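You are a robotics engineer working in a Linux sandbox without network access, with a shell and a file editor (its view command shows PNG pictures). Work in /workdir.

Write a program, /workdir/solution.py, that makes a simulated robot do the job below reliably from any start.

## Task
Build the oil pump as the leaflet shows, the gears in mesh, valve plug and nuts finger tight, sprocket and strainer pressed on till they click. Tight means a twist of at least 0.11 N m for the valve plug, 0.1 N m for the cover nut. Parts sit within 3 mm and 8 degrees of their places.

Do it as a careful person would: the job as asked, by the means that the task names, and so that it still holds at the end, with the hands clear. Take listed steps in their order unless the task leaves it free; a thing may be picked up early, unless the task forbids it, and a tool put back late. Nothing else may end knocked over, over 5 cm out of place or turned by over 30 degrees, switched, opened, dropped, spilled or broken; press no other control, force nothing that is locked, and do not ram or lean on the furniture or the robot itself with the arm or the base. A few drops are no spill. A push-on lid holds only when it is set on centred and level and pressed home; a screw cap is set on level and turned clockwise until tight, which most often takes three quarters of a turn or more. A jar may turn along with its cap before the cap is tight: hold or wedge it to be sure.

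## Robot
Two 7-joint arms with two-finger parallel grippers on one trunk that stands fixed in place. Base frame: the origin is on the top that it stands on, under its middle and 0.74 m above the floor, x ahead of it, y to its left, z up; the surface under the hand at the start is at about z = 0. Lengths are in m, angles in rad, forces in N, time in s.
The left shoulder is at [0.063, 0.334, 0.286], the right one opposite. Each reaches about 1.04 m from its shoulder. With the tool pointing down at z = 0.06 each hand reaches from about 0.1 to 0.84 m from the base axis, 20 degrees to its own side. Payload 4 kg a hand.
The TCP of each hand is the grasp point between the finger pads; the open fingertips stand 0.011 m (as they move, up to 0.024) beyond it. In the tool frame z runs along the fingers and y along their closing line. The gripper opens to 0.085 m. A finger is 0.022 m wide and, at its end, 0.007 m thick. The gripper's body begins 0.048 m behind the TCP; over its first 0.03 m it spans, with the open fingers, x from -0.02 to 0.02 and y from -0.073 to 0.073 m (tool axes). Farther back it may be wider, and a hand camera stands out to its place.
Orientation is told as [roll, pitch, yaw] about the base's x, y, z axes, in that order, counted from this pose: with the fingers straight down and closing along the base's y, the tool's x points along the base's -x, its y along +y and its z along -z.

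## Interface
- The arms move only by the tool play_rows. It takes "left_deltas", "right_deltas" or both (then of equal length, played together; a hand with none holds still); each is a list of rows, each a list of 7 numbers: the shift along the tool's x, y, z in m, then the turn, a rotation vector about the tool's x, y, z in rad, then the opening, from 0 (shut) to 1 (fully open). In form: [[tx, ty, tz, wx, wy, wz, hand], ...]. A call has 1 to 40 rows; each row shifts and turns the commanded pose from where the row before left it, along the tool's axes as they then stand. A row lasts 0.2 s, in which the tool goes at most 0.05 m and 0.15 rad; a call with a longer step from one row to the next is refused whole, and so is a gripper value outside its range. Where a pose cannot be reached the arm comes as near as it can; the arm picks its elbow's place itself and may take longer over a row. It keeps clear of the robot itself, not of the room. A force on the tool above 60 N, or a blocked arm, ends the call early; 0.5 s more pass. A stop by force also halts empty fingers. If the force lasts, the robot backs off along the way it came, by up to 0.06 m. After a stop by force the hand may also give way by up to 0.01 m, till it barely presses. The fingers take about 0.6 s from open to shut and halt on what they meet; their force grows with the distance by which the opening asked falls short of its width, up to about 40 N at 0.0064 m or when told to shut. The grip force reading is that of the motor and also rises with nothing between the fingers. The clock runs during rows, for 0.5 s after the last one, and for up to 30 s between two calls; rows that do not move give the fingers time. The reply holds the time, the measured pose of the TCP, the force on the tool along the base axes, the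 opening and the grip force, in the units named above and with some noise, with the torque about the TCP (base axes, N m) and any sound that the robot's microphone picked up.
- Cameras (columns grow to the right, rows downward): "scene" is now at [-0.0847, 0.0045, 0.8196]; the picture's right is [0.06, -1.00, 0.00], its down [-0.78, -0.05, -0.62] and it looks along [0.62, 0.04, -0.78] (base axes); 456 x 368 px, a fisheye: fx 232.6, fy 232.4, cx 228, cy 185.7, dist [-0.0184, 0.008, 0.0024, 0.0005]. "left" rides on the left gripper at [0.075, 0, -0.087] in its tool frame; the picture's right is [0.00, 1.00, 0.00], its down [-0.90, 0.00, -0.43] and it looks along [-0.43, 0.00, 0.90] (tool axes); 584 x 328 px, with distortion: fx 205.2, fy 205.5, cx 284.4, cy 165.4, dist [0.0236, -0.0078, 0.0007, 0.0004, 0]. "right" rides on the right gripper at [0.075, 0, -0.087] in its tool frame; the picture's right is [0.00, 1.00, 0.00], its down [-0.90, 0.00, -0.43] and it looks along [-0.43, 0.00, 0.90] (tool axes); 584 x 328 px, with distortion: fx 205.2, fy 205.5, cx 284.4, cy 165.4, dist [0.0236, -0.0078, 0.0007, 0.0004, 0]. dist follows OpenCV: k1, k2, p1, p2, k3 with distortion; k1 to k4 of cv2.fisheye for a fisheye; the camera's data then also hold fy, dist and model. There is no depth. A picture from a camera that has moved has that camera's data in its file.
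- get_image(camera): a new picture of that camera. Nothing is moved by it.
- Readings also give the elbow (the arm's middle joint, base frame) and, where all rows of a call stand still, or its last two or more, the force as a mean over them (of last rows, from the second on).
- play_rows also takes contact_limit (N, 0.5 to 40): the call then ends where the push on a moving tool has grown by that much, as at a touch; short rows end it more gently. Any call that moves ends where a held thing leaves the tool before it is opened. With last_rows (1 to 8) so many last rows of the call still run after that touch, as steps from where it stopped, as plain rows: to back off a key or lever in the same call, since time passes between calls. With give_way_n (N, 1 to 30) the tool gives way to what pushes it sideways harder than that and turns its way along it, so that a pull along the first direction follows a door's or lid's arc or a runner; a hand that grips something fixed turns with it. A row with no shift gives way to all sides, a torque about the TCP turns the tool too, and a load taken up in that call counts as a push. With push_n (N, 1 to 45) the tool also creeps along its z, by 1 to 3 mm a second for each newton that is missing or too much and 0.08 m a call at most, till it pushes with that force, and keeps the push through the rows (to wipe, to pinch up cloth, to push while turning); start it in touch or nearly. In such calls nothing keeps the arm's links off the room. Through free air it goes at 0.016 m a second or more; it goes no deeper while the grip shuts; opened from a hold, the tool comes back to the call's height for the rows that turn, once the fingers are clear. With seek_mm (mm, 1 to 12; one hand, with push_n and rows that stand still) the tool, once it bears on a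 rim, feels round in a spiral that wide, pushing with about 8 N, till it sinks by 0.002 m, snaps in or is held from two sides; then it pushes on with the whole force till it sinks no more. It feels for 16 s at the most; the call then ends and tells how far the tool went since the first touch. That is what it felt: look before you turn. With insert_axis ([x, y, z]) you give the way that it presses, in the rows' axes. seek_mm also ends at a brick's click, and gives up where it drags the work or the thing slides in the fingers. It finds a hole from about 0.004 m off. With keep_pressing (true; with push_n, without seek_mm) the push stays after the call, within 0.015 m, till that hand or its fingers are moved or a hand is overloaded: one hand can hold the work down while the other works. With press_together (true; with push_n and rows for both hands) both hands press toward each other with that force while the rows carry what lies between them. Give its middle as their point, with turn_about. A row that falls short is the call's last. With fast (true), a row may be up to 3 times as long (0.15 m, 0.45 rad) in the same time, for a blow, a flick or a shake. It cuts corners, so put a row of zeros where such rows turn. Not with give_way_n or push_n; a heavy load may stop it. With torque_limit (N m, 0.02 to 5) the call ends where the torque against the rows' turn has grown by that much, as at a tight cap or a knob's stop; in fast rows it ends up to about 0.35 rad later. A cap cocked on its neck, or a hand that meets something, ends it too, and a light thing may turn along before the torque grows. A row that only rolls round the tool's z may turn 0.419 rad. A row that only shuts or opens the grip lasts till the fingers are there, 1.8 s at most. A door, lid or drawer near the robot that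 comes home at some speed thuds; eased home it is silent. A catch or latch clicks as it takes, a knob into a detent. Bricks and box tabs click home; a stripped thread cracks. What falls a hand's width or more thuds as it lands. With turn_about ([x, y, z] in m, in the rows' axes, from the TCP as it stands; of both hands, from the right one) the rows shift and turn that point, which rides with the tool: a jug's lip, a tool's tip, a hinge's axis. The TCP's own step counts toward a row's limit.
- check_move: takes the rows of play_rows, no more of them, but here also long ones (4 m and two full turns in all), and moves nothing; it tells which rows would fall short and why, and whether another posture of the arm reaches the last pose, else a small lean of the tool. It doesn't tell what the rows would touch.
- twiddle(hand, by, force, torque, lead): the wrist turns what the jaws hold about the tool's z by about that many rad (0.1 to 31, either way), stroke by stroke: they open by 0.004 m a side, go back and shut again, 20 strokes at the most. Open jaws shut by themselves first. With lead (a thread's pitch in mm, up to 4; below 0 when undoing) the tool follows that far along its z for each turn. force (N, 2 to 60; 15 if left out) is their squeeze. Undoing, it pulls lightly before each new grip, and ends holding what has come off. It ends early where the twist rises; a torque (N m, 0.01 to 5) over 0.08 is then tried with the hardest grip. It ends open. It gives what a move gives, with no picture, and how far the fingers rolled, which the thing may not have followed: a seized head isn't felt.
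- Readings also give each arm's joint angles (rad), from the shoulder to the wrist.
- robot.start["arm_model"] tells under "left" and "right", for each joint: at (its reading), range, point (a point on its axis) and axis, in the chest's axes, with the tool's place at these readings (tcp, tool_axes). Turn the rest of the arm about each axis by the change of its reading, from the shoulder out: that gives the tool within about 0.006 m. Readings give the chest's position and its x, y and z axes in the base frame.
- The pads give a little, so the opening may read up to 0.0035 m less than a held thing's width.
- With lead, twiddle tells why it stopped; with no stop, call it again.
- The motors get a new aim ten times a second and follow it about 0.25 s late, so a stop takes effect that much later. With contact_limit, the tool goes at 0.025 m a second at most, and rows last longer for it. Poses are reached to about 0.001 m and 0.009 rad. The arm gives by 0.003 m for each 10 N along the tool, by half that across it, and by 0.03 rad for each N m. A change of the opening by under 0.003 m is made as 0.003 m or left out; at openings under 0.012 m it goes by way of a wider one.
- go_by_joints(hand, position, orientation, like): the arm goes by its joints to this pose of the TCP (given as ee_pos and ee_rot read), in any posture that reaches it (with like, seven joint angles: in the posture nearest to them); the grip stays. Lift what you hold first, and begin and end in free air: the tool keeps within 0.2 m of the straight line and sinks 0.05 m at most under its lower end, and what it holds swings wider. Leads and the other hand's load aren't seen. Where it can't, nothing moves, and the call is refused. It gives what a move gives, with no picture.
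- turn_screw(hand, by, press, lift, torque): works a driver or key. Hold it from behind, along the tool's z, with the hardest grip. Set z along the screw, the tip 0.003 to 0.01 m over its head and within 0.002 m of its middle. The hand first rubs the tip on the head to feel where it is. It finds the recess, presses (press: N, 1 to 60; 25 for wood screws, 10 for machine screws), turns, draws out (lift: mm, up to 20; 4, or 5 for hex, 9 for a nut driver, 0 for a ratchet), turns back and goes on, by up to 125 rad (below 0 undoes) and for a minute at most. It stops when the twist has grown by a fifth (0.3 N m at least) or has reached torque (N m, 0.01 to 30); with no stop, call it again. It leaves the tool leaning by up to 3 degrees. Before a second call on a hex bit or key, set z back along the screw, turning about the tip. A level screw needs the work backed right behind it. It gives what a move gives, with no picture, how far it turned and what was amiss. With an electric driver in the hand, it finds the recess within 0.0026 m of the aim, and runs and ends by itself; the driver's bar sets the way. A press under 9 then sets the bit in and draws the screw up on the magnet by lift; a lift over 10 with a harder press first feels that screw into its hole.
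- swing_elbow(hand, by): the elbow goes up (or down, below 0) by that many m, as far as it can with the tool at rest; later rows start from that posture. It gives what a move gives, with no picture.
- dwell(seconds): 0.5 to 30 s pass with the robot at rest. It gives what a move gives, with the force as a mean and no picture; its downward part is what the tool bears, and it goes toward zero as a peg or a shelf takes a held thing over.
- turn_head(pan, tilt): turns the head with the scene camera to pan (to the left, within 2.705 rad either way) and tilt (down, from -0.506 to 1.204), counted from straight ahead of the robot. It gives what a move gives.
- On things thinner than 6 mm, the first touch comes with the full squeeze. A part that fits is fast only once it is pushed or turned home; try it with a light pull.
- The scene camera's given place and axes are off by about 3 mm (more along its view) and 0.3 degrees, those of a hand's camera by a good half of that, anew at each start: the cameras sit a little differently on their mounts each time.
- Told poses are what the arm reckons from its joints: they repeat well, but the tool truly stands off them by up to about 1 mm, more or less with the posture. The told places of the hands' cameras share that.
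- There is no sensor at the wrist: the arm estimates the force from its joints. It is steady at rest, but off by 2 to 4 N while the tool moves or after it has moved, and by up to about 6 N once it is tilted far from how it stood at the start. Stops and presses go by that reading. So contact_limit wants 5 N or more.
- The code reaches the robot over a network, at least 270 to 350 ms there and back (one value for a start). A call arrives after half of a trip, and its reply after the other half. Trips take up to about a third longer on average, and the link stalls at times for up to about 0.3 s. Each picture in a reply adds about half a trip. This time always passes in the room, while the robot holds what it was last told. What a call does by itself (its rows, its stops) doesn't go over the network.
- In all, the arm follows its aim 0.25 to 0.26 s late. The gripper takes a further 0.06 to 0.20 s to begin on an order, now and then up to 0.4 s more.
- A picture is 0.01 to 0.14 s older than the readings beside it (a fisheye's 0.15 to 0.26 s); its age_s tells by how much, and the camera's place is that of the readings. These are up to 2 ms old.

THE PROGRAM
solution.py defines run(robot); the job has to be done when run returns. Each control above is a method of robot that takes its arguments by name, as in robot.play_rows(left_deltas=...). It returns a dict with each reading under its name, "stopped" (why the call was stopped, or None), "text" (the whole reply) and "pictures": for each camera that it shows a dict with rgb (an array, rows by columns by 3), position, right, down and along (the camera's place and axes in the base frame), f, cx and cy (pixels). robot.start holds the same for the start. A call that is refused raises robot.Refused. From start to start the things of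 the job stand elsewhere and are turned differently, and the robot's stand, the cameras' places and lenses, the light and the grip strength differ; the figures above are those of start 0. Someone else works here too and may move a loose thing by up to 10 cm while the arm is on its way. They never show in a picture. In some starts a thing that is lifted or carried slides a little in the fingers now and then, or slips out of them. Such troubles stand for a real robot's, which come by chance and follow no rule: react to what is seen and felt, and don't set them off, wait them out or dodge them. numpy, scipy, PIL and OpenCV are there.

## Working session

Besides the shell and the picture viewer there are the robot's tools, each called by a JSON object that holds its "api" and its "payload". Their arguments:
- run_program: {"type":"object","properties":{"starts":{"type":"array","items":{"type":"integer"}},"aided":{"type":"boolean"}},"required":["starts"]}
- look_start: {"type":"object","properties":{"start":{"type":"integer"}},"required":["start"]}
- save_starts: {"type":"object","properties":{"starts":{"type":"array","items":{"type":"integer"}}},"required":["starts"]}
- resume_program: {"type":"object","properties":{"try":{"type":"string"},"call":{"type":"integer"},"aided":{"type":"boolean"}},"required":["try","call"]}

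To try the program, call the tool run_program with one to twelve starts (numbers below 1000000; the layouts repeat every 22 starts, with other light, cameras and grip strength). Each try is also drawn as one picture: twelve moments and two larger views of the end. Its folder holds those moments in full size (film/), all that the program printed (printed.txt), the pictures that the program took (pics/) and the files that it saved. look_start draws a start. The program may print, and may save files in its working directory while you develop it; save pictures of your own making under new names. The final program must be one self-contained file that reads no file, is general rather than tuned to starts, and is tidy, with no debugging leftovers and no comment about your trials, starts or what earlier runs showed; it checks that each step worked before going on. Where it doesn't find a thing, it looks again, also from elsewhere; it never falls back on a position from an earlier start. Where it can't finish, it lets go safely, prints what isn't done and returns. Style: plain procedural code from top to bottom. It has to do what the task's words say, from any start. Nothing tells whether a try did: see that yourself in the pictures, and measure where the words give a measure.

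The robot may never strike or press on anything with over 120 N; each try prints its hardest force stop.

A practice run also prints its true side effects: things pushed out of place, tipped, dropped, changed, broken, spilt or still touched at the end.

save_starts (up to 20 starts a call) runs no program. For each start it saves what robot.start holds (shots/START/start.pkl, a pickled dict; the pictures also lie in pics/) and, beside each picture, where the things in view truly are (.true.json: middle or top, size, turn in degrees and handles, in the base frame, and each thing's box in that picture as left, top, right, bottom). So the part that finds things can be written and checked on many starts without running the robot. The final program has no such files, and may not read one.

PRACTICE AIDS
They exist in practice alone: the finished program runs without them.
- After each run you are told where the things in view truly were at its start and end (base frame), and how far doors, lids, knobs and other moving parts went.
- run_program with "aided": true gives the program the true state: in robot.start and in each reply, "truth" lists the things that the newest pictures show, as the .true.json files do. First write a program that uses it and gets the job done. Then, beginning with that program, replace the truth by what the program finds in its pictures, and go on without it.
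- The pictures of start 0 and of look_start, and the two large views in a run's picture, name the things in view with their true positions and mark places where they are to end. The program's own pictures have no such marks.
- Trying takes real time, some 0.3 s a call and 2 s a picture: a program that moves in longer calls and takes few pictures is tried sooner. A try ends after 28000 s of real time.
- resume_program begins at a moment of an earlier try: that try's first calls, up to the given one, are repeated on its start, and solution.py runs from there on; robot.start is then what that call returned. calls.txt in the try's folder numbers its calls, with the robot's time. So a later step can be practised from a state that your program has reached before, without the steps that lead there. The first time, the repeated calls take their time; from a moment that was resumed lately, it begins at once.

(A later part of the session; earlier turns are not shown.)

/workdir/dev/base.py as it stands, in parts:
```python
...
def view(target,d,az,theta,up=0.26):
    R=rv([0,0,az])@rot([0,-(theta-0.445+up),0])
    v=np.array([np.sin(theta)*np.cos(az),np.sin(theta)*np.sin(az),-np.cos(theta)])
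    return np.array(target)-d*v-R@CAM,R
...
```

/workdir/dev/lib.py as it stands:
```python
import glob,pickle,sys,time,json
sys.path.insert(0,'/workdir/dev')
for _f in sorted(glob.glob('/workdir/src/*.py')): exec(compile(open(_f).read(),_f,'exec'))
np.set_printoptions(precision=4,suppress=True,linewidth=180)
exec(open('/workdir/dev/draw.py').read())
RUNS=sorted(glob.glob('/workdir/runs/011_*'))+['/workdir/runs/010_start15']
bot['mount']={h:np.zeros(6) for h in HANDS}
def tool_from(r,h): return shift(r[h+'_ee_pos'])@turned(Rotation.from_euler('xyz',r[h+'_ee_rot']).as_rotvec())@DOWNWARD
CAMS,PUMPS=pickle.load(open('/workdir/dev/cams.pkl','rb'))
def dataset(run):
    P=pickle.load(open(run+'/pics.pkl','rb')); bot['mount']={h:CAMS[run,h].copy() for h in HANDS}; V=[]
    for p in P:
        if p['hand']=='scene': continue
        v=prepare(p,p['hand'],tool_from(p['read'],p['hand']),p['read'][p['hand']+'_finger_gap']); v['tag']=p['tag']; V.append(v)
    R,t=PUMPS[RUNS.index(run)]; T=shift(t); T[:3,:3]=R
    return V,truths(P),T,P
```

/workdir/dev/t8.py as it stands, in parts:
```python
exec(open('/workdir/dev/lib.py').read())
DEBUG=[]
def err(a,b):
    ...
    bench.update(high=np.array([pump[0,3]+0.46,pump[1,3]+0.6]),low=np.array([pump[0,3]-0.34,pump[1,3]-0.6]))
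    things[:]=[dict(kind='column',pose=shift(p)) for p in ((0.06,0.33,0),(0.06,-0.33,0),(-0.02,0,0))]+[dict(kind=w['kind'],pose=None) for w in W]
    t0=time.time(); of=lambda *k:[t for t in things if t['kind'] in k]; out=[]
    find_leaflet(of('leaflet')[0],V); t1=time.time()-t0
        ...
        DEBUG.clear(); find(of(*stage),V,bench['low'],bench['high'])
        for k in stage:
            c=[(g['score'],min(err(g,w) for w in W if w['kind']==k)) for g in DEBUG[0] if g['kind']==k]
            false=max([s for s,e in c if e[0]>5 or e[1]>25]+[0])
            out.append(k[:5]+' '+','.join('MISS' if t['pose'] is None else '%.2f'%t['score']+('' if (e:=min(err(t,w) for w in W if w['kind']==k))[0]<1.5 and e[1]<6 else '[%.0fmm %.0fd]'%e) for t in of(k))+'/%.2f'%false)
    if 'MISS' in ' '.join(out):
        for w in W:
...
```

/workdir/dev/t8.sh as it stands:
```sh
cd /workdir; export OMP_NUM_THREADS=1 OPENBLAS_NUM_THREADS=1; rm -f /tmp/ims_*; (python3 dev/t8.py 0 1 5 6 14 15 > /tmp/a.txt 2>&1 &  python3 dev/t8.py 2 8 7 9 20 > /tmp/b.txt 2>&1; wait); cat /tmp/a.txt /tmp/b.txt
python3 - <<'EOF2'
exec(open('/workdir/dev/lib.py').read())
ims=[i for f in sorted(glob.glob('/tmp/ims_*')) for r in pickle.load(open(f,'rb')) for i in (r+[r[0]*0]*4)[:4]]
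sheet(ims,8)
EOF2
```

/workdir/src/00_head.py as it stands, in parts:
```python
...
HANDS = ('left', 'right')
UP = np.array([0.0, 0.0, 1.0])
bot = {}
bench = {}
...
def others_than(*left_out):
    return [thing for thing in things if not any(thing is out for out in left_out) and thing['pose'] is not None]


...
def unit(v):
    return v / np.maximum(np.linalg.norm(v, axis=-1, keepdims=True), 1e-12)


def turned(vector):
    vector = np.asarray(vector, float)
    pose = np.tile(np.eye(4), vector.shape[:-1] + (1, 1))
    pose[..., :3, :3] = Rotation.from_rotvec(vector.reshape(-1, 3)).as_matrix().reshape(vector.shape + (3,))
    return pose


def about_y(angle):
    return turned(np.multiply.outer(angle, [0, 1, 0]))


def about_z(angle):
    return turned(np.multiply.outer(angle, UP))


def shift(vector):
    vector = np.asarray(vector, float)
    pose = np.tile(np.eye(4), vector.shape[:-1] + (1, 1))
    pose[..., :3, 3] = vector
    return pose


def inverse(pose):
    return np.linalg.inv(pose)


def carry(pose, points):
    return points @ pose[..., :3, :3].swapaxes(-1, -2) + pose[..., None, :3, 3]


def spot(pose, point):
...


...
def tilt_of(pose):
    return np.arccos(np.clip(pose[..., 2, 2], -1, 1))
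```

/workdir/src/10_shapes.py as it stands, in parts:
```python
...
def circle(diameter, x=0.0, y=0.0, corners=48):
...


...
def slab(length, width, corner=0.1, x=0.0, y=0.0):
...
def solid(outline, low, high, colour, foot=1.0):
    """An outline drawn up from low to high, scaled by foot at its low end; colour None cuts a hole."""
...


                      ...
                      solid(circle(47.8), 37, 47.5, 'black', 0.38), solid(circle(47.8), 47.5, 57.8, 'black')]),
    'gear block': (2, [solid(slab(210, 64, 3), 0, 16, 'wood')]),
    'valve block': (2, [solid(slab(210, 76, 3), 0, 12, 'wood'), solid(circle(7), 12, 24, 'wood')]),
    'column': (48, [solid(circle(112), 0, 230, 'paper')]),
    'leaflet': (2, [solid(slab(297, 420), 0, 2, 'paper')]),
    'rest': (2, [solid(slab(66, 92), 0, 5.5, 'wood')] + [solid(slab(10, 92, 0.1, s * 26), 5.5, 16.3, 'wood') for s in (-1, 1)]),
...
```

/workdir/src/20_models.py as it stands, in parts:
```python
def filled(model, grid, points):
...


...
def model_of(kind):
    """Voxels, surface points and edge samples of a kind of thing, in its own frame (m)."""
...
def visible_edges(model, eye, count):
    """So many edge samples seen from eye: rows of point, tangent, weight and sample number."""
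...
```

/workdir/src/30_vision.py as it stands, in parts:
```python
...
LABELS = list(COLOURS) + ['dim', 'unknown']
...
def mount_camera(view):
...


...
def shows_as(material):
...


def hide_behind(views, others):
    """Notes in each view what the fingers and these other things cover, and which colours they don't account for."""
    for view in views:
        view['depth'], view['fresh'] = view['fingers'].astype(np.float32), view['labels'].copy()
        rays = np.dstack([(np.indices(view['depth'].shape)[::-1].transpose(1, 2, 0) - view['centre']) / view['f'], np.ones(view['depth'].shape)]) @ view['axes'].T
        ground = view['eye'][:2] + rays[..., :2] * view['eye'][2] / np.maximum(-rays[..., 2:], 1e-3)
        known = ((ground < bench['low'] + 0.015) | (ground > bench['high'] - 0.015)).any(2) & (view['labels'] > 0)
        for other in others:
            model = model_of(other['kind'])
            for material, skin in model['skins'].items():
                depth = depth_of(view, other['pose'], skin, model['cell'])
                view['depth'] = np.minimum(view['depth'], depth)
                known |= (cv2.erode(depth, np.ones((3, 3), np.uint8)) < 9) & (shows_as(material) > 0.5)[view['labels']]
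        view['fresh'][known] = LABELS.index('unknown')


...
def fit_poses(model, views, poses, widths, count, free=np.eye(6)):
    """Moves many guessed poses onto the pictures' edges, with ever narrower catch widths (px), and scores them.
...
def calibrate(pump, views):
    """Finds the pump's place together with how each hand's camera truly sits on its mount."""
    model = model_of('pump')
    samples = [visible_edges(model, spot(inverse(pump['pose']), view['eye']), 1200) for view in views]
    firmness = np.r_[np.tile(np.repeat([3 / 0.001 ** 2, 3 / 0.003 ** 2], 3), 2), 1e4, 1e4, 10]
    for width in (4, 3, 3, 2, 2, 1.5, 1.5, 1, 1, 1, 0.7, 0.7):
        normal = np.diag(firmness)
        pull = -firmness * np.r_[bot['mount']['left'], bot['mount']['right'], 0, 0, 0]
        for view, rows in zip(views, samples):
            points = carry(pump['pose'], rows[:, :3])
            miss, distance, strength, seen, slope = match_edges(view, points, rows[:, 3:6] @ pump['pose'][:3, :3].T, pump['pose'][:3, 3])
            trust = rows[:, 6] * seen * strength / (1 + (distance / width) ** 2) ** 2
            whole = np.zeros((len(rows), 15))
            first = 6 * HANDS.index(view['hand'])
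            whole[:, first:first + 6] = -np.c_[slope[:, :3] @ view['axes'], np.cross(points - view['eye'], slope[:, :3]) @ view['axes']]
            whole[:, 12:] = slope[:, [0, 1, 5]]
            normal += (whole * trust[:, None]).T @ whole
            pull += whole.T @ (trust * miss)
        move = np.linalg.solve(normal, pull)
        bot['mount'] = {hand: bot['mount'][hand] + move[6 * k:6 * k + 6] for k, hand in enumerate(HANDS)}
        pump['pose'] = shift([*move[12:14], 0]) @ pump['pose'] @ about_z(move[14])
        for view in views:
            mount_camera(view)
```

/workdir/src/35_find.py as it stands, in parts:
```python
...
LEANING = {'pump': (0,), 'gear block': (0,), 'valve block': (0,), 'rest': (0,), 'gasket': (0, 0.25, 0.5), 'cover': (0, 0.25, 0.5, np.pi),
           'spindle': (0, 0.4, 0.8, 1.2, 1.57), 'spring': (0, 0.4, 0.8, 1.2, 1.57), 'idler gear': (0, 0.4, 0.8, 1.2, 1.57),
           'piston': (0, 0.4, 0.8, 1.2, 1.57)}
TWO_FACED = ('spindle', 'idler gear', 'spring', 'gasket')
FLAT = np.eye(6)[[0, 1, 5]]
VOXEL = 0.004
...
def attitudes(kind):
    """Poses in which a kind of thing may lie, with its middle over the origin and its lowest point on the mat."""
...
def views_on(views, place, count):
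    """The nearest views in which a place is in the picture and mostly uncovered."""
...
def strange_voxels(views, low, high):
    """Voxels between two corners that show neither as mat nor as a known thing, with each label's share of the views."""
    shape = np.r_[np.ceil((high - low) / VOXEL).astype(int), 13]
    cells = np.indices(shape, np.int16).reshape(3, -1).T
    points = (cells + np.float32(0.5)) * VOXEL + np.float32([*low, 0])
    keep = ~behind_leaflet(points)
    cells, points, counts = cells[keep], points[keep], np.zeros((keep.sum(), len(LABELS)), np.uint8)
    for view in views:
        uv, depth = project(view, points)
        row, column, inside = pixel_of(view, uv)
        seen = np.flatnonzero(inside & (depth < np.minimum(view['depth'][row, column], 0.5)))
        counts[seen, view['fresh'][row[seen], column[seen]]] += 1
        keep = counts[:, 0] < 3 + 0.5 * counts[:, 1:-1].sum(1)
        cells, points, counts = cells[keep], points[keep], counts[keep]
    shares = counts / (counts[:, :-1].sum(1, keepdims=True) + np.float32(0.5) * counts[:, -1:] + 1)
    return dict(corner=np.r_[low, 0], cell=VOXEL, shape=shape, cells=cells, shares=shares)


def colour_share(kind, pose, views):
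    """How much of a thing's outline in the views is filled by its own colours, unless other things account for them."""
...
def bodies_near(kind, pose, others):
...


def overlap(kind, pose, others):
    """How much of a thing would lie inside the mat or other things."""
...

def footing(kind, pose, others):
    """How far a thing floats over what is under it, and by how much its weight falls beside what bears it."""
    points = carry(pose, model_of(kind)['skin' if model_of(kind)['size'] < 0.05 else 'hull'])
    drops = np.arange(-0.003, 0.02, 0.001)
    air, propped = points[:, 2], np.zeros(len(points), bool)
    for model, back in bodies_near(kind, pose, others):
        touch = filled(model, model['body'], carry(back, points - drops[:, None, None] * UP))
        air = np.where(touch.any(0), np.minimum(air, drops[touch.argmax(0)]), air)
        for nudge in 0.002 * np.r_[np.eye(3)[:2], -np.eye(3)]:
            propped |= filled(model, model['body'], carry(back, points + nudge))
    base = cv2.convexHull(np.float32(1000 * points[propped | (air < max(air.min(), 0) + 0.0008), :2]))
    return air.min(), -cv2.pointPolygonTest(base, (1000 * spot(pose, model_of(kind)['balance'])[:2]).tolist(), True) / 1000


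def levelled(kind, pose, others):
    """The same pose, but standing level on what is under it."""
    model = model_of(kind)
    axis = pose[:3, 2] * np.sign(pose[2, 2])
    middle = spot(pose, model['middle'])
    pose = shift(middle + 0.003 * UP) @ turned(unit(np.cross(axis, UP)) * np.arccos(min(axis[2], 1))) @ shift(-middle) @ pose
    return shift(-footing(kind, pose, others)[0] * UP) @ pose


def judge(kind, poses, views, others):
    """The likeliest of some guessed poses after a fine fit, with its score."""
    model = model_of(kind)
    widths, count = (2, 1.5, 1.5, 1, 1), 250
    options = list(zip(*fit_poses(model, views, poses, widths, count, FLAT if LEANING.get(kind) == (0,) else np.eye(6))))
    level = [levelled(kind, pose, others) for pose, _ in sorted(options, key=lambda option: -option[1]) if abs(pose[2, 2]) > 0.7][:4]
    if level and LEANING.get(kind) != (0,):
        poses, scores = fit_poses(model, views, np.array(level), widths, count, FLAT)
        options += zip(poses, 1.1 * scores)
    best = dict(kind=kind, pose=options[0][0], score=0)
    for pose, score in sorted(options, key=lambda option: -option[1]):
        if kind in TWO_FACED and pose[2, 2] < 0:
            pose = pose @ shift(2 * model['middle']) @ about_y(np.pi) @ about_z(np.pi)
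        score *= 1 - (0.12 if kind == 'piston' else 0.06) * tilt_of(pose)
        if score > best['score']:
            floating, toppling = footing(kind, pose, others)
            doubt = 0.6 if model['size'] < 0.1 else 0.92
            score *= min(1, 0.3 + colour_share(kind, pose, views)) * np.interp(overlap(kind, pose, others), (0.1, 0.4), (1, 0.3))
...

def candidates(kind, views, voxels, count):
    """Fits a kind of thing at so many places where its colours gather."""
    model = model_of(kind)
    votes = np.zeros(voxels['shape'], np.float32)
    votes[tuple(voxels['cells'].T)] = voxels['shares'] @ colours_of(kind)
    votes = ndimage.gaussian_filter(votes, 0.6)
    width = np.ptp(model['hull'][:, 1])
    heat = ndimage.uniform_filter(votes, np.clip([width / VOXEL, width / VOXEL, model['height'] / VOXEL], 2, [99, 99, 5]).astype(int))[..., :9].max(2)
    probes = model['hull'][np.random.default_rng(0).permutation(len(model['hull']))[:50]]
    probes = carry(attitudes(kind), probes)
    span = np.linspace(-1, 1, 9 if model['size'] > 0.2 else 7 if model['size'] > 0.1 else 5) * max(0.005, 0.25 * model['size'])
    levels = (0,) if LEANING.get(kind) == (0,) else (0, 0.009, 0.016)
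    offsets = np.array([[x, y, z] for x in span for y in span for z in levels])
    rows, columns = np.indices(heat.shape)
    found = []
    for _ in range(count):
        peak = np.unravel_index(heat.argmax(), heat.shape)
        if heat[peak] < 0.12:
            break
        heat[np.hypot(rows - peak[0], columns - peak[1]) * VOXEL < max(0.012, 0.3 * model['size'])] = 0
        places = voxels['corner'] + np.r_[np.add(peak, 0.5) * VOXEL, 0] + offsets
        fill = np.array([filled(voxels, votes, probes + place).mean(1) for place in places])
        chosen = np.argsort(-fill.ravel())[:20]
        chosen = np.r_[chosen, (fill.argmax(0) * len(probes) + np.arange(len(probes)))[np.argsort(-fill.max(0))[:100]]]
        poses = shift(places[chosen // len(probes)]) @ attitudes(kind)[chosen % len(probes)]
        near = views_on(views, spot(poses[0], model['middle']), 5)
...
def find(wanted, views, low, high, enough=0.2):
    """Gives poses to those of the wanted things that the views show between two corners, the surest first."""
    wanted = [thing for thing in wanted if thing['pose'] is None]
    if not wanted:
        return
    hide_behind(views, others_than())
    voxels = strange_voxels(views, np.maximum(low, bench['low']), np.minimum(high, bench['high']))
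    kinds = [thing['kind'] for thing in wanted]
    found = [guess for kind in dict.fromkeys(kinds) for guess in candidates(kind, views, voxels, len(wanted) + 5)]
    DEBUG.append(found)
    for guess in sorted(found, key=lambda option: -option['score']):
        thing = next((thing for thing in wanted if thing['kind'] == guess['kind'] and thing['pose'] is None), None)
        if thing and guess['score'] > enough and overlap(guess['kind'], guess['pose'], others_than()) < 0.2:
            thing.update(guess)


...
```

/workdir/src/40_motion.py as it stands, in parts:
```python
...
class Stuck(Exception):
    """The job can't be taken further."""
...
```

```bash
cd /workdir && python3 - <<'EOF'
p='/workdir/src/10_shapes.py'; s=open(p).read()
old=s[s.index("    'gear block'"):s.index("    'leaflet'")]
new="""    'gear block': (1, [solid(slab(210, 64, 3), 0, 16, 'wood')] + [solid(circle(d, x), 2, 16, None) for d, x in ((13.5, -84), (13.5, 12), (18.5, 79))]),
    'valve block': (1, [solid(slab(210, 76, 3), 0, 12, 'wood'), solid(circle(5.5, 37, -14), 12, 24, 'wood')]
                    + [solid(circle(d, x, -14), 4, 12, None) for d, x in ((19.5, -10), (15.5, 85))]),
    'column': (48, [solid(circle(102), 0, 230, 'paper')]),
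"""
open(p,'w').write(s.replace(old,new))
p='/workdir/src/30_vision.py'; s=open(p).read()
s=s.replace("""                known |= (cv2.erode(depth, np.ones((3, 3), np.uint8)) < 9) & (shows_as(material) > 0.5)[view['labels']]
""","""                wide, slim = (morph(np.uint8(depth < 9), np.ones((5, 5), np.uint8)) > 0 for morph in (cv2.dilate, cv2.erode))
                blends = ('dim', 'brass') if material in ('wood', 'red') else ('dim',)
                known |= wide & (shows_as(material) > 0.5)[view['labels']] | wide & ~slim & np.isin(LABELS, blends)[view['labels']]
""")
open(p,'w').write(s)
p='/workdir/src/35_find.py'; s=open(p).read()
s=s.replace("len(wanted) + 5","2 * len(wanted) + 3").replace("heat[peak] < 0.12","heat[peak] < 0.07")
s+='''

def mat_corners(scene):
    """The near right and far left corners of the green mat in a picture of the head's fisheye camera."""
    places = np.stack(np.meshgrid(np.arange(-0.4, 1.0, 0.005), np.arange(-1.1, 1.1, 0.005), [0.0], indexing='ij'), -1)[:, :, 0]
    local = (places - scene['position']) @ np.array([scene['right'], scene['down'], scene['along']]).T
    radius = np.maximum(np.hypot(local[..., 0], local[..., 1]), 1e-9)
    angle = np.arctan2(radius, local[..., 2])
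    scale = angle * np.polyval([*scene['dist'][::-1], 1], angle ** 2) / radius
    maps = (np.float32(scene[c] + scene[f] * scale * local[..., k]) for k, (c, f) in enumerate((('cx', 'f'), ('cy', 'fy'))))
    red, green, blue = cv2.remap(scene['rgb'], *maps, cv2.INTER_LINEAR).astype(float).transpose(2, 0, 1)
    regions, _ = ndimage.label(ndimage.binary_opening((green > 1.12 * red) & (green > 1.08 * blue) & (green > 25), np.ones((3, 3))))
    sizes = np.bincount(regions.ravel())
    mat = places[(regions > 0) & (sizes[regions] > 400), :2]
    if len(mat) < 4000:
        raise Stuck("the bench's mat isn't in sight")
    return np.percentile(mat, [0.3, 99.7], axis=0)
'''
open(p,'w').write(s)
p='/workdir/dev/t8.py'; s=open(p).read()
s=s.replace("(-0.02,0,0)","(0,0,0)").replace("""    t0=time.time();""","""    lo,hi=mat_corners([p for p in P if p['hand']=='scene'][0]); print('bench',((np.r_[lo-bench['low'],hi-bench['high']])*1e3).round(),end=' '); bench.update(low=lo,high=hi)
    true=dict(bot['mount']); bot['mount']={h:np.zeros(6) for h in HANDS}; [mount_camera(v) for v in V]
    t0=time.time();""").replace("""        for k in stage:
""","""        if stage==('pump',):
            hide_behind(V,others_than(of('pump')[0])); calibrate(of('pump')[0],views_on(V,of('pump')[0]['pose'][:3,3],14)); print(np.concatenate([(bot['mount'][h]-true[h])*1e3 for h in HANDS]).round(1))
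        for k in stage:
""")
open(p,'w').write(s)
EOF
sh dev/t8.sh | sed 's/leaf.*pump/pump/'
```

```text
bench [ 3.  8. -2. -2.] [ 0.1 -0.9  0.7 -3.  -0.9  1.  -0.4 -0.3  0.2  0.3  1.3  1.2]
0 1/43s pump 0.28/0.10 gaske 0.58[4mm 1d]/0.30 cover 0.45[2mm 0d]/0.20 gear  0.62[3mm 0d]/0.36 valve 0.64/0.39 rest 0.65,0.34/0.26 strai 0.47[10mm 18d]/0.47 sproc 0.42[3mm 1d]/0.18 drive 0.42[3mm 0d]/0.38 idler 0.47/0.25 spind 0.56/0.28 sprin 0.45[4mm 19d]/0.08 plug 0.53[2mm 0d]/0.29 pisto 0.69[2mm 0d]/0.48 nut 0.55,0.50,0.49,0.48/0.39
bench [ 13.   3.  -2. -12.] [-0.3 -1.   0.9 -3.3 -0.3  2.2 -0.5 -0.2 -0.   1.1  3.4 -1.3]
1 1/36s pump 0.35/0.15 gaske 0.53[4mm 2d]/0.19 cover 0.52[2mm 1d]/0.16 gear  0.49[3mm 0d]/0.36 valve 0.57/0.33 rest 0.50[2mm 0d],0.29[3mm 0d]/0.38 strai 0.46[3mm 0d]/0.13 sproc 0.40[2mm 3d]/0.16 drive 0.34/0.33 idler 0.40[4mm 0d]/0.18 spind 0.43/0.28 sprin 0.39[2mm 0d]/0.16 plug 0.48[2mm 0d]/0.29 pisto 0.44[3mm 3d]/0.41 nut 0.54,0.54[2mm 0d],0.51,0.49/0.36
bench [ 7.  2.  7. -8.] [ 0.3 -0.5  0.2 -0.3 -0.4 -1.2 -0.  -0.9  0.6 -2.4  0.9  0.2]
14 1/37s pump 0.25/0.09 gaske 0.43[3mm 2d]/0.16 cover 0.46[3mm 0d]/0.19 gear  0.63[2mm 0d]/0.42 valve 0.49[4mm 0d]/0.30 rest 0.42,0.26[2mm 0d]/0.28 strai 0.45[3mm 0d]/0.13 sproc 0.29/0.14 drive 0.49/0.28 idler 0.36[5mm 21d]/0.24 spind 0.41/0.34 sprin 0.61/0.15 plug 0.53/0.25 pisto 0.55/0.36 nut 0.54,0.46[2mm 0d],0.29[2mm 84d],0.26[3mm 84d]/0.29
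bench [4. 7. 4. 2.] [ 0.9 -0.2  0.1  0.6 -3.8 -2.2 -0.1  0.   0.2  1.3  0.9 -0.3]
5 1/31s pump 0.40/0.15 gaske 0.61/0.23 cover 0.63/0.18 gear  0.74/0.44 valve 0.58[2mm 0d]/0.36 rest 0.44,0.35/0.27 strai 0.48/0.20 sproc 0.45[3mm 0d]/0.17 drive 0.45/0.46 idler 0.54[2mm 1d]/0.25 spind 0.57/0.41 sprin 0.55/0.20 plug 0.58[2mm 0d]/0.30 pisto 0.57[3mm 0d]/0.35 nut 0.51,0.50,0.40[4mm 0d],0.27[6mm 49d]/0.40
bench [7. 8. 2. 3.] [ 0.2 -1.3  0.6 -3.3 -0.5  0.9 -0.5 -0.4 -0.1 -0.8  2.3 -0.8]
6 1/30s pump 0.36/0.11 gaske 0.60[3mm 0d]/0.30 cover 0.63[3mm 0d]/0.31 gear  0.65/0.44 valve 0.63[2mm 0d]/0.36 rest 0.44[4mm 0d],0.36/0.26 strai 0.42/0.16 sproc 0.41[3mm 4d]/0.20 drive 0.40/0.27 idler 0.37[2mm 0d]/0.28 spind 0.59/0.37 sprin 0.46/0.10 plug 0.54/0.28 pisto 0.64[4mm 1d]/0.37 nut 0.49,0.46[2mm 0d],0.38[5mm 4d],0.32[4mm 173d]/0.38
bench [ 8.  6. -2.  1.] [-0.1 -0.5  0.4 -0.7  0.8 -0.6  0.4 -0.5  0.4 -0.  -0.5 -1.7]
[('0.48', '1 0', '0.00'), ('0.49', '1 0', '0.00'), ('0.48', '1 0', '0.00')]
[('0.45', '1 0', '0.00'), ('0.32', '3 65', '0.05'), ('0.25', '9 0', '0.00'), ('0.47', '1 0', '0.00')]
[('0.39', '1 6', '0.01'), ('0.32', '3 77', '0.01')]
[('0.46', '1 2', '0.00')]
15 1/31s pump 0.29/0.11 gaske 0.58/0.15 cover 0.61[3mm 0d]/0.29 gear  0.48/0.33 valve 0.51/0.32 rest 0.40,0.39/0.23 strai 0.38[3mm 1d]/0.26 sproc MISS/0.25 drive 0.45[4mm 0d]/0.23 idler 0.41/0.29 spind 0.48[2mm 1d]/0.24 sprin 0.59/0.05 plug 0.43[6mm 3d]/0.43 pisto 0.54/0.44 nut 0.49,0.47,0.46,0.46[259mm 43d]/0.46
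bench [ 9.  8. -1.  3.] [ 0.2 -0.5  0.7 -0.7 -0.5  1.  -0.4 -0.5 -0.4  0.1  1.2  0.3]
2 1/43s pump 0.26/0.11 gaske 0.41/0.19 cover 0.48[3mm 1d]/0.19 gear  0.43[4mm 0d]/0.28 valve 0.59/0.31 rest 0.46,0.27[2mm 0d]/0.38 strai 0.51[5mm 1d]/0.25 sproc 0.22/0.16 drive 0.52[4mm 0d]/0.30 idler 0.25[4mm 16d]/0.31 spind 0.52/0.25 sprin 0.52/0.08 plug 0.52/0.29 pisto 0.68/0.33 nut 0.42,0.41,0.39[2mm 0d],0.37[0mm 16d]/0.35
bench [  3.   8. -12.  -7.] [ 0.4 -0.2  0.3 -0.  -0.8 -2.6 -0.4 -0.3  0.2 -0.   2.   0. ]
20 1/37s pump 0.31/0.11 gaske 0.50[2mm 0d]/0.16 cover 0.76/0.27 gear  0.62/0.40 valve 0.48[3mm 0d]/0.29 rest 0.44[3mm 0d],0.32/0.25 strai 0.30/0.14 sproc 0.31[3mm 0d]/0.15 drive 0.53/0.30 idler 0.43[2mm 0d]/0.33 spind 0.69/0.26 sprin 0.43/0.11 plug 0.49[3mm 0d]/0.26 pisto 0.42/0.40 nut 0.54,0.53,0.52,0.30[3mm 8d]/0.35
bench [ 2. 17. -8.  2.] [ 0.2 -0.5  0.3 -0.9 -0.6  0.5 -0.4 -0.6  0.4 -1.1  1.7  0.7]
7 1/33s pump 0.23/0.19 gaske 0.61[2mm 1d]/0.20 cover 0.47/0.12 gear  0.55/0.33 valve 0.51[3mm 0d]/0.27 rest 0.42[4mm 0d],0.27/0.24 strai 0.40[2mm 1d]/0.15 sproc 0.34[4mm 0d]/0.27 drive 0.41[2mm 0d]/0.33 idler 0.42/0.23 spind 0.54[2mm 0d]/0.39 sprin 0.40[2mm 0d]/0.07 plug 0.43[1mm 18d]/0.27 pisto 0.45[3mm 0d]/0.37 nut 0.59[3mm 0d],0.52,0.49,0.46/0.39
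bench [12. 11.  2. -4.] [ 0.8 -0.8  0.5 -3.5 -1.1  0.9 -0.4 -0.7  0.3 -0.8  0.8 -0.1]
8 1/31s pump 0.30/0.15 gaske 0.48[4mm 1d]/0.25 cover 0.53/0.16 gear  0.54[3mm 0d]/0.41 valve 0.57[2mm 0d]/0.39 rest 0.46[2mm 0d],0.29[3mm 0d]/0.23 strai 0.31[3mm 1d]/0.15 sproc 0.42[2mm 2d]/0.16 drive 0.24[5mm 9d]/0.20 idler 0.48/0.18 spind 0.38/0.37 sprin 0.38/0.09 plug 0.51[3mm 0d]/0.28 pisto 0.51[203mm 0d]/0.51 nut 0.55,0.54[2mm 0d],0.52,0.36[6mm 41d]/0.36
bench [ 8. 17. -2. -3.] [ 0.  -1.   0.9 -1.8 -1.3 -0.1 -0.1 -0.1  0.4  0.7  0.4  0.9]
9 0/31s pump 0.36/0.11 gaske 0.60/0.33 cover 0.55/0.20 gear  0.71/0.40 valve 0.60/0.32 rest 0.45[2mm 0d],0.41/0.28 strai 0.48[2mm 0d]/0.31 sproc 0.38[2mm 4d]/0.19 drive 0.51/0.22 idler 0.54/0.30 spind 0.44/0.29 sprin 0.52/0.13 plug 0.56/0.36 pisto 0.61[4mm 2d]/0.44 nut 0.55,0.48[3mm 3d],0.47,0.45[3mm 6d]/0.34
```

```bash
cd /workdir && python3 - <<'EOF'
p='/workdir/src/30_vision.py'; s=open(p).read()
s=s.replace("""    samples = [visible_edges(model, spot(inverse(pump['pose']), view['eye']), 1200) for view in views]
""","""    near = views_on(views, pump['pose'][:3, 3], 14)
    samples = [visible_edges(model, spot(inverse(pump['pose']), view['eye']), 1200) for view in near]
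""").replace("for view, rows in zip(views, samples):\n            points = carry(pump","for view, rows in zip(near, samples):\n            points = carry(pump").replace("[3 / 0.001 ** 2, 3 / 0.003 ** 2]","[1 / 0.0015 ** 2, 2 / 0.003 ** 2]")
open(p,'w').write(s)
p='/workdir/dev/t8.py'; s=open(p).read()
s=s.replace("views_on(V,of('pump')[0]['pose'][:3,3],14)","V")
open(p,'w').write(s)
EOF
sh dev/t8.sh | sed 's/leaf.*pump/pump/; s/gear  .*rest/rest/'
```

```text
bench [ 3.  8. -2. -2.] [ 0.3 -1.   0.7 -3.3 -1.4  1.1 -0.5 -0.3  0.   0.3  1.8  1.5]
0 1/42s pump 0.28/0.10 gaske 0.65/0.19 cover 0.50/0.39 rest 0.62,0.39/0.27 strai 0.47[9mm 18d]/0.47 sproc 0.46/0.23 drive 0.44/0.38 idler 0.47/0.29 spind 0.55/0.30 sprin 0.48[4mm 18d]/0.36 plug 0.51/0.30 pisto 0.68[2mm 1d]/0.51 nut 0.62,0.60,0.54,0.53/0.38
bench [ 13.   3.  -2. -12.] [-0.2 -1.2  1.  -4.3 -0.8  2.3 -1.  -0.1 -0.1  1.6  5.2 -0.9]
1 1/37s pump 0.35/0.15 gaske 0.55/0.25 cover 0.48/0.15 rest 0.65,0.34/0.45 strai 0.40/0.14 sproc 0.42/0.16 drive 0.37/0.36 idler 0.48/0.19 spind 0.47[2mm 0d]/0.28 sprin 0.38/0.11 plug 0.47[2mm 0d]/0.28 pisto 0.45[4mm 5d]/0.40 nut 0.54[2mm 0d],0.54,0.53,0.49/0.35
bench [ 7.  2.  7. -8.] [ 0.3 -1.   0.4 -2.1 -0.8 -1.5  0.3 -1.2  0.8 -3.9 -0.5 -0.4]
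14 1/37s pump 0.25/0.09 gaske 0.61/0.18 cover 0.55/0.22 rest 0.53,0.40/0.36 strai 0.53/0.30 sproc 0.49/0.15 drive 0.52/0.49 idler 0.40[5mm 22d]/0.29 spind 0.60/0.31 sprin 0.62/0.12 plug 0.58/0.26 pisto 0.55/0.36 nut 0.54,0.49,0.42,0.33[3mm 85d]/0.33
bench [4. 7. 4. 2.] [ 1.  -0.1  0.1  1.  -4.1 -2.3 -0.4  0.4  0.   2.9  2.1  0.2]
5 1/32s pump 0.40/0.15 gaske 0.61/0.27 cover 0.71/0.17 rest 0.53,0.40/0.34 strai 0.49/0.20 sproc 0.47/0.17 drive 0.47/0.48 idler 0.57/0.26 spind 0.60/0.28 sprin 0.58/0.18 plug 0.60/0.32 pisto 0.68/0.37 nut 0.58,0.54,0.50,0.24[221mm 127d]/0.37
bench [7. 8. 2. 3.] [ 0.1 -1.8  0.9 -5.4  0.2  0.9 -0.9 -0.3 -0.  -0.4  3.7 -0.4]
6 1/33s pump 0.36/0.11 gaske 0.66/0.22 cover 0.65/0.24 rest 0.47,0.40/0.32 strai 0.40/0.21 sproc 0.42/0.24 drive 0.45/0.28 idler 0.42[2mm 0d]/0.31 spind 0.65/0.29 sprin 0.50/0.11 plug 0.60/0.30 pisto 0.65[2mm 3d]/0.38 nut 0.48,0.47[2mm 6d],0.45,0.35[2mm 16d]/0.38
bench [ 8.  6. -2.  1.] [ 0.  -0.6  0.2 -1.3  0.1 -0.8  0.2 -0.8 -0.1 -1.9  0.7 -1.9]
15 1/31s pump 0.29/0.11 gaske 0.58/0.14 cover 0.67[3mm 0d]/0.31 rest 0.56,0.37/0.31 strai 0.45/0.27 sproc 0.26[11mm 174d]/0.26 drive 0.49/0.32 idler 0.26[2mm 0d]/0.27 spind 0.49/0.24 sprin 0.60/0.17 plug 0.46/0.37 pisto 0.55/0.52 nut 0.58,0.54,0.52,0.40/0.44
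bench [ 9.  8. -1.  3.] [ 0.1 -1.   0.7 -2.5 -0.   1.  -0.6 -0.1 -0.6  1.1  2.2  0.7]
2 1/43s pump 0.26/0.11 gaske 0.62/0.25 cover 0.53/0.46 rest 0.51,0.42/0.27 strai 0.53/0.28 sproc 0.23/0.19 drive 0.53/0.28 idler 0.48[2mm 5d]/0.32 spind 0.50/0.22 sprin 0.56/0.08 plug 0.51/0.26 pisto 0.69/0.41 nut 0.45,0.44,0.43[2mm 37d],0.36[2mm 16d]/0.43
bench [  3.   8. -12.  -7.] [ 0.3 -0.   0.4  1.  -0.3 -2.8 -0.3 -0.3  0.3  0.1  1.9 -0.4]
20 1/38s pump 0.31/0.11 gaske 0.52/0.17 cover 0.75/0.29 rest 0.49,0.33/0.25 strai 0.43/0.15 sproc 0.35/0.14 drive 0.51/0.30 idler 0.43/0.33 spind 0.69/0.29 sprin 0.49/0.12 plug 0.58/0.27 pisto 0.50/0.41 nut 0.56,0.56,0.54,0.32[2mm 0d]/0.38
bench [ 2. 17. -8.  2.] [ 0.4 -1.   0.2 -3.1 -1.2  0.2 -0.4 -0.6  0.4 -1.2  1.7  0.7]
7 1/35s pump 0.23/0.19 gaske 0.62/0.21 cover 0.56/0.23 rest 0.52,0.34/0.38 strai 0.44/0.18 sproc 0.47/0.21 drive 0.45/0.34 idler 0.44/0.25 spind 0.58/0.37 sprin 0.47/0.07 plug 0.53/0.34 pisto 0.60/0.41 nut 0.58,0.56,0.56,0.52/0.43
bench [12. 11.  2. -4.] [ 1.2 -0.8  0.5 -3.4 -2.9  0.4 -0.7 -0.7  0.3 -1.   2.   0.6]
8 1/30s pump 0.30/0.15 gaske 0.61/0.28 cover 0.62/0.18 rest 0.56,0.35/0.27 strai 0.37/0.15 sproc 0.50/0.16 drive 0.27/0.21 idler 0.50/0.18 spind 0.38/0.38 sprin 0.47/0.09 plug 0.60/0.34 pisto 0.63/0.55 nut 0.57,0.57,0.57,0.47/0.36
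bench [ 8. 17. -2. -3.] [-0.1 -0.9  0.9 -1.7 -0.9 -0.  -0.3  0.1  0.5  1.8  1.1  1.3]
9 1/34s pump 0.36/0.11 gaske 0.66/0.46 cover 0.57/0.22 rest 0.49,0.45/0.23 strai 0.53/0.42 sproc 0.40/0.17 drive 0.54/0.21 idler 0.57/0.30 spind 0.51/0.39 sprin 0.58/0.12 plug 0.64/0.35 pisto 0.63/0.36 nut 0.55,0.54,0.53,0.52/0.35
```

View /workdir/dev/v.png

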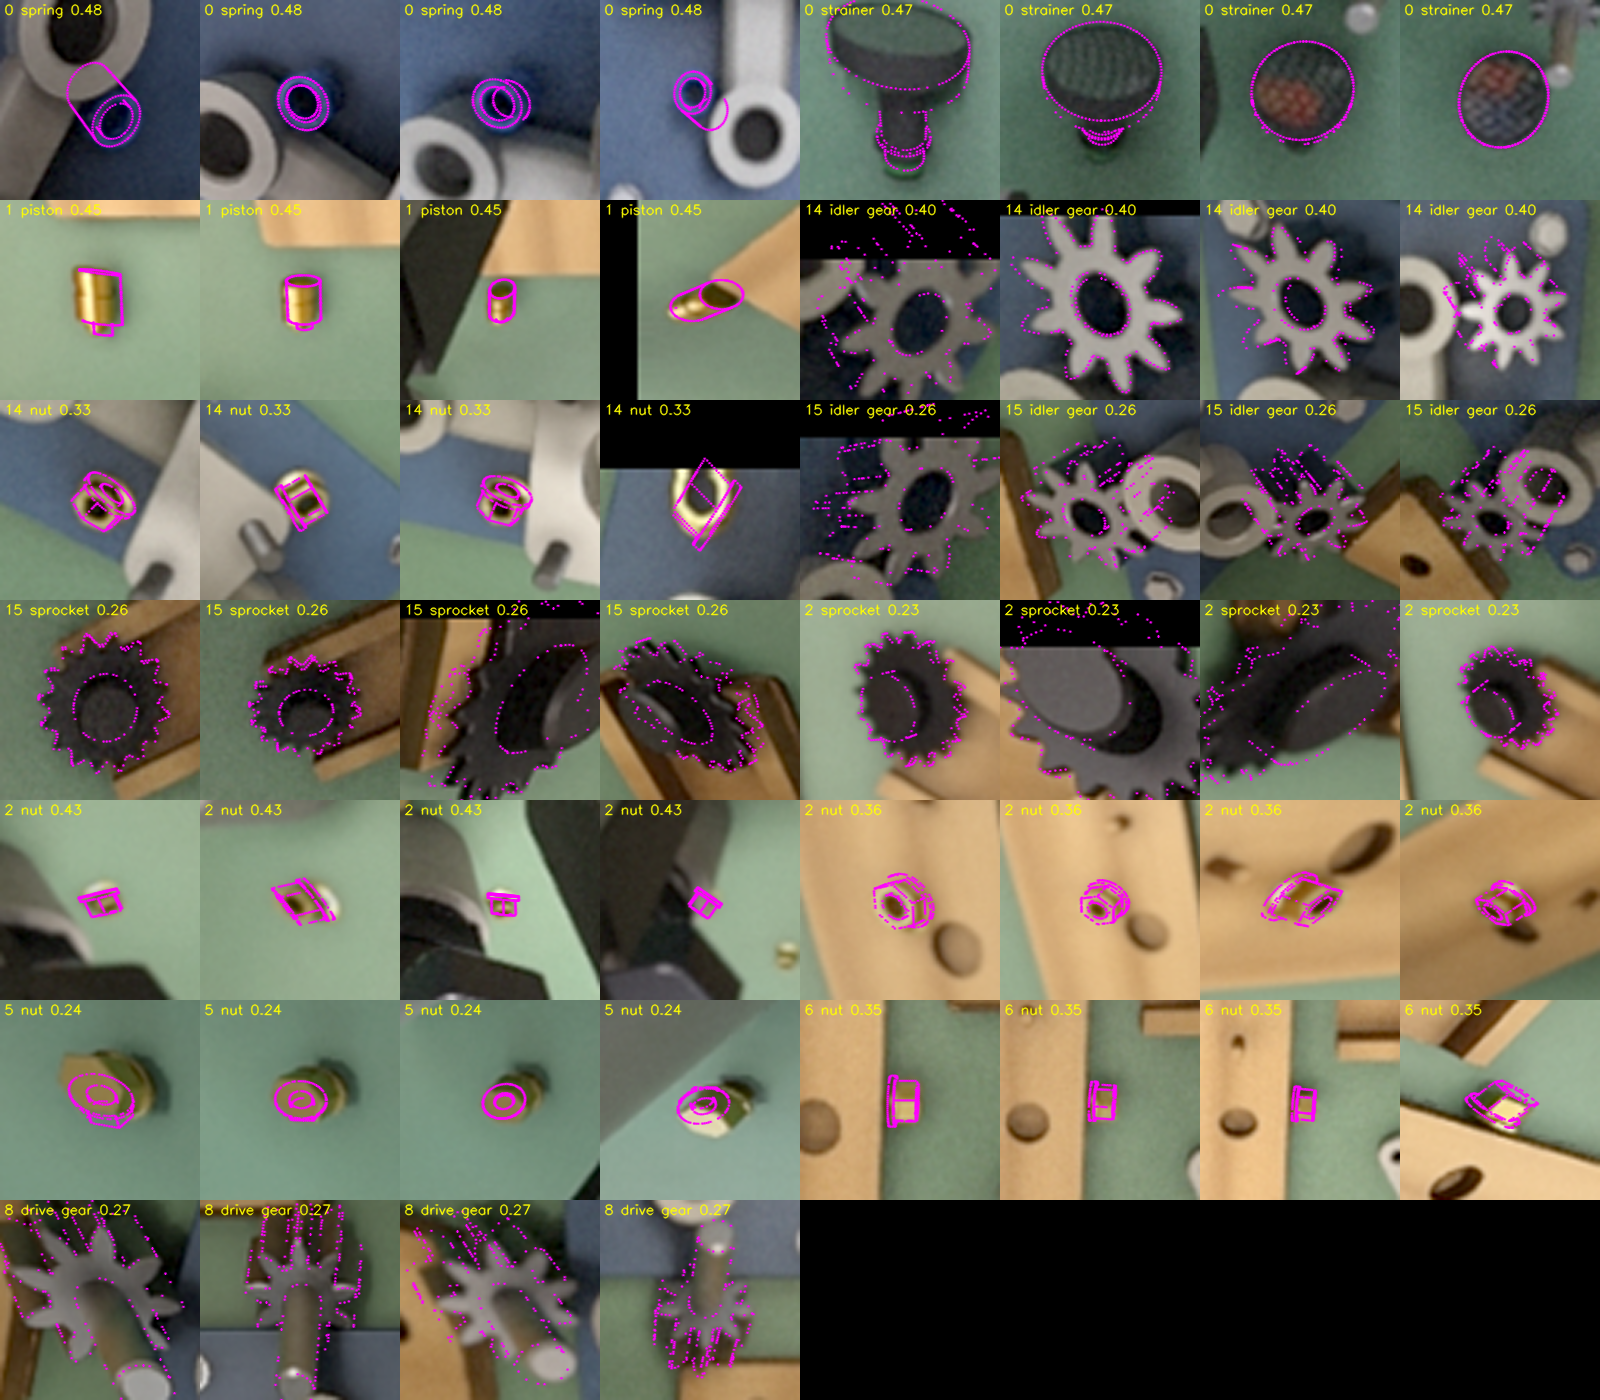

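```bash
cd /workdir && python3 - <<'EOF'
p='/workdir/src/35_find.py'; s=open(p).read()
old=s[s.index('def footing'):s.index('def candidates')]
new='''def footing(kind, pose, others):
    """How far a thing floats over what is under it, and whether another thing props it up."""
    points = carry(pose, model_of(kind)['hull'])
    drops = np.arange(-0.006, 0.02, 0.001)
    air, propped = points[:, 2].min(), False
    for model, back in bodies_near(kind, pose, others):
        touches = filled(model, model['body'], carry(back, points - drops[:, None, None] * UP)).sum(1)
        air = min(air, drops[touches > 0.01 * len(points)].min(initial=1))
        raised = points[points[:, 2] > points[:, 2].min() + 0.004]
        propped |= filled(model, model['body'], carry(back, raised + 0.0025 * np.r_[np.eye(3)[:2], -np.eye(3)][:, None])).any()
    return air, propped


def rested(kind, pose, others):
    """The pose that a thing would topple into on level ground, set down on what is under it."""
    model = model_of(kind)
    angles = np.radians(np.arange(-90, 91))
    middle = spot(pose, model['middle'])
    poses = shift(middle) @ turned(np.outer(angles, unit(np.cross(UP, pose[:3, 2])))) @ shift(-middle) @ pose
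    height = (poses[:, 2, :3] @ (model['balance'] - model['edges'][::5, 0]).T).max(1)
    lows = np.flatnonzero(height <= ndimage.minimum_filter1d(height, 21))
    pose = poses[lows[np.abs(angles[lows]).argmin()]]
    if abs(pose[2, 2]) > 0.995:
        pose = shift(middle) @ turned(np.cross(pose[:3, 2] * np.sign(pose[2, 2]), UP)) @ shift(-middle) @ pose
    return shift(-footing(kind, pose, others)[0] * UP) @ pose


def judge(kind, poses, views, others):
    """The likeliest pose near some guessed ones, with its score. Poses of plain rest are favoured."""
    model = model_of(kind)
    widths, count = (2.5, 2, 1.5, 1.5, 1, 1), 250
    poses, scores = fit_poses(model, views, poses, widths, count, FLAT if LEANING.get(kind) == (0,) else np.eye(6))
    options = [(score, pose, False) for score, pose in zip(scores, poses)]
    if LEANING.get(kind) != (0,):
        poses = poses[np.argsort(-scores)[:3]]
        upright = attitudes(kind)[attitudes(kind)[:, 2, 2] > 0.999] if model['size'] < 0.1 else np.zeros((0, 4, 4))
        upright = shift(spot(poses[0], model['middle']) - model['middle'][2] * UP) @ upright
        poses, scores = fit_poses(model, views, np.array([rested(kind, pose, others) for pose in (*poses, *upright)]), (3,) + widths, count, FLAT)
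        options += [(score * (1.2 if model['size'] < 0.1 else 1.08), pose, True) for score, pose in zip(scores, poses)]
    best = dict(kind=kind, pose=poses[0], score=0)
    for score, pose, at_rest in sorted(options, key=lambda option: -option[0]):
        if kind in TWO_FACED and pose[2, 2] < 0:
            pose = pose @ shift(2 * model['middle']) @ about_y(np.pi) @ about_z(np.pi)
        score *= 1 - (0.12 if kind == 'piston' else 0.07) * tilt_of(pose)
        if score > best['score']:
            floating, propped = footing(kind, pose, others)
            score *= min(1, 0.3 + colour_share(kind, pose, views)) * np.interp(overlap(kind, pose, others), (0.1, 0.4), (1, 0.3))
            if model['size'] < 0.1:
                score *= np.interp(floating, (0.002, 0.01), (1, 0.6)) * (1 if at_rest or propped else 0.85)
            best = dict(kind=kind, pose=pose, score=score) if score > best['score'] else best
    return best


'''
s=s.replace(old,new)
s=s.replace("np.float32(0.5) * counts[:, -1:]","np.float32(0.3) * counts[:, -1:]")
s=s.replace("""    found = []
    for _ in range(count):""","""    found = []
    HEAT[kind] = heat.copy(), voxels['corner']
    for _ in range(count):""")
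open(p,'w').write(s)
p='/workdir/dev/t8.py'; s=open(p).read()
s=s.replace("DEBUG=[]","DEBUG=[]; HEAT={}")
s=s.replace("    if 'MISS' in ' '.join(out):","""    def rank(w):
        h,c=HEAT[w['kind']]; i,j=((spot(w['pose'],model_of(w['kind'])['middle'])-c)[:2]/VOXEL).astype(int); v=h[i-2:i+3,j-2:j+3].max()
        return '%s %.2f #%d'%(w['kind'][:4],v,((h==ndimage.maximum_filter(h,7))&(h>v)).sum())
    out.append(str([r for w in W if w['kind'] in('nut','spindle','spring','piston','plug','idler gear','drive gear','sprocket') and ((r:=rank(w)).split()[1]<'0.2' or int(r.split('#')[1])>7)]))
    if 0:""")
s=s.replace("print('bench',((np.r_[lo-bench['low'],hi-bench['high']])*1e3).round(),end=' '); ","").replace("; print(np.concatenate([(bot['mount'][h]-true[h])*1e3 for h in HANDS]).round(1))","").replace("e[0]<1.5 and","e[0]<2.5 and").replace("[0]<1.5 and e[1]<6","[0]<2.5 and e[1]<6")
open(p,'w').write(s)
EOF
sh dev/t8.sh | sed 's/leaf.*gaske/gaske/; s/gear  .*rest/rest/'
```

```text
0 1/38s gaske 0.70/0.19 cover 0.55/0.15 rest 0.62,0.39/0.27 strai 0.58/0.18 sproc 0.46/0.28 drive 0.50/0.38 idler 0.47/0.32 spind 0.59/0.33 sprin 0.55/0.35 plug 0.52/0.32 pisto 0.71/0.56 nut 0.68,0.66,0.60,0.60/0.41 []
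1 1/29s gaske 0.61/0.26 cover 0.50/0.16 rest 0.65,0.34/0.45 strai 0.45/0.13 sproc 0.45/0.20 drive 0.41/0.31 idler 0.54/0.21 spind 0.51/0.27 sprin 0.42/0.18 plug 0.52/0.25 pisto 0.46[3mm 5d]/0.42 nut 0.59,0.58,0.58,0.54/0.40 []
14 1/33s gaske 0.66/0.20 cover 0.57/0.23 rest 0.54,0.41/0.36 strai 0.62/0.16 sproc 0.54/0.14 drive 0.57/0.49 idler 0.40[5mm 22d]/0.31 spind 0.63/0.34 sprin 0.67/0.13 plug 0.63/0.25 pisto 0.60/0.42 nut 0.59,0.54,0.45,0.44/0.32 []
5 1/30s gaske 0.66/0.35 cover 0.70/0.17 rest 0.53,0.24[5mm 0d]/0.34 strai 0.57/0.19 sproc 0.47/0.19 drive 0.51/0.41 idler 0.63/0.22 spind 0.66/0.33 sprin 0.64/0.16 plug 0.66/0.31 pisto 0.74/0.39 nut 0.63,0.58,0.55,0.43/0.40 []
6 1/29s gaske 0.72/0.22 cover 0.64/0.24 rest 0.47,0.40/0.32 strai 0.59/0.20 sproc 0.46/0.23 drive 0.49/0.30 idler 0.42/0.35 spind 0.71/0.30 sprin 0.54/0.11 plug 0.65/0.31 pisto 0.65/0.43 nut 0.52,0.52,0.49,0.34[1mm 174d]/0.42 []
15 1/28s gaske 0.63/0.16 cover 0.67[3mm 0d]/0.31 rest 0.57,0.37/0.31 strai 0.54/0.16 sproc 0.28/0.19 drive 0.54/0.33 idler 0.53/0.29 spind 0.52/0.27 sprin 0.65/0.20 plug 0.51/0.30 pisto 0.59/0.48 nut 0.62,0.59,0.50,0.39/0.37 []
2 1/37s gaske 0.64/0.28 cover 0.55/0.27 rest 0.51,0.48/0.27 strai 0.62/0.28 sproc 0.25/0.16 drive 0.59/0.29 idler 0.47[5mm 21d]/0.36 spind 0.54/0.25 sprin 0.63/0.10 plug 0.55/0.27 pisto 0.75/0.47 nut 0.49,0.48,0.46,0.36/0.37 []
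20 1/33s gaske 0.56/0.20 cover 0.74/0.22 rest 0.49,0.33/0.25 strai 0.52/0.15 sproc 0.38/0.15 drive 0.55/0.30 idler 0.48/0.25 spind 0.75/0.29 sprin 0.54/0.12 plug 0.64/0.29 pisto 0.53/0.35 nut 0.61,0.61,0.58,0.36/0.36 []
7 1/30s gaske 0.67/0.21 cover 0.56/0.25 rest 0.52,0.34/0.38 strai 0.49/0.16 sproc 0.51/0.32 drive 0.49/0.29 idler 0.48/0.25 spind 0.63/0.31 sprin 0.51/0.09 plug 0.58/0.32 pisto 0.66/0.45 nut 0.63,0.61,0.61,0.58/0.47 []
8 1/30s gaske 0.66/0.33 cover 0.61/0.18 rest 0.57,0.35/0.27 strai 0.41/0.14 sproc 0.55/0.16 drive 0.34/0.21 idler 0.57/0.20 spind 0.42/0.40 sprin 0.50/0.10 plug 0.66/0.31 pisto 0.68/0.60 nut 0.63,0.63,0.62,0.51/0.40 []
9 1/30s gaske 0.72/0.22 cover 0.57/0.22 rest 0.49,0.43/0.29 strai 0.62/0.25 sproc 0.40/0.20 drive 0.58/0.26 idler 0.62/0.33 spind 0.55/0.32 sprin 0.62/0.12 plug 0.70/0.37 pisto 0.68/0.34 nut 0.60,0.59,0.58,0.56/0.46 []
```

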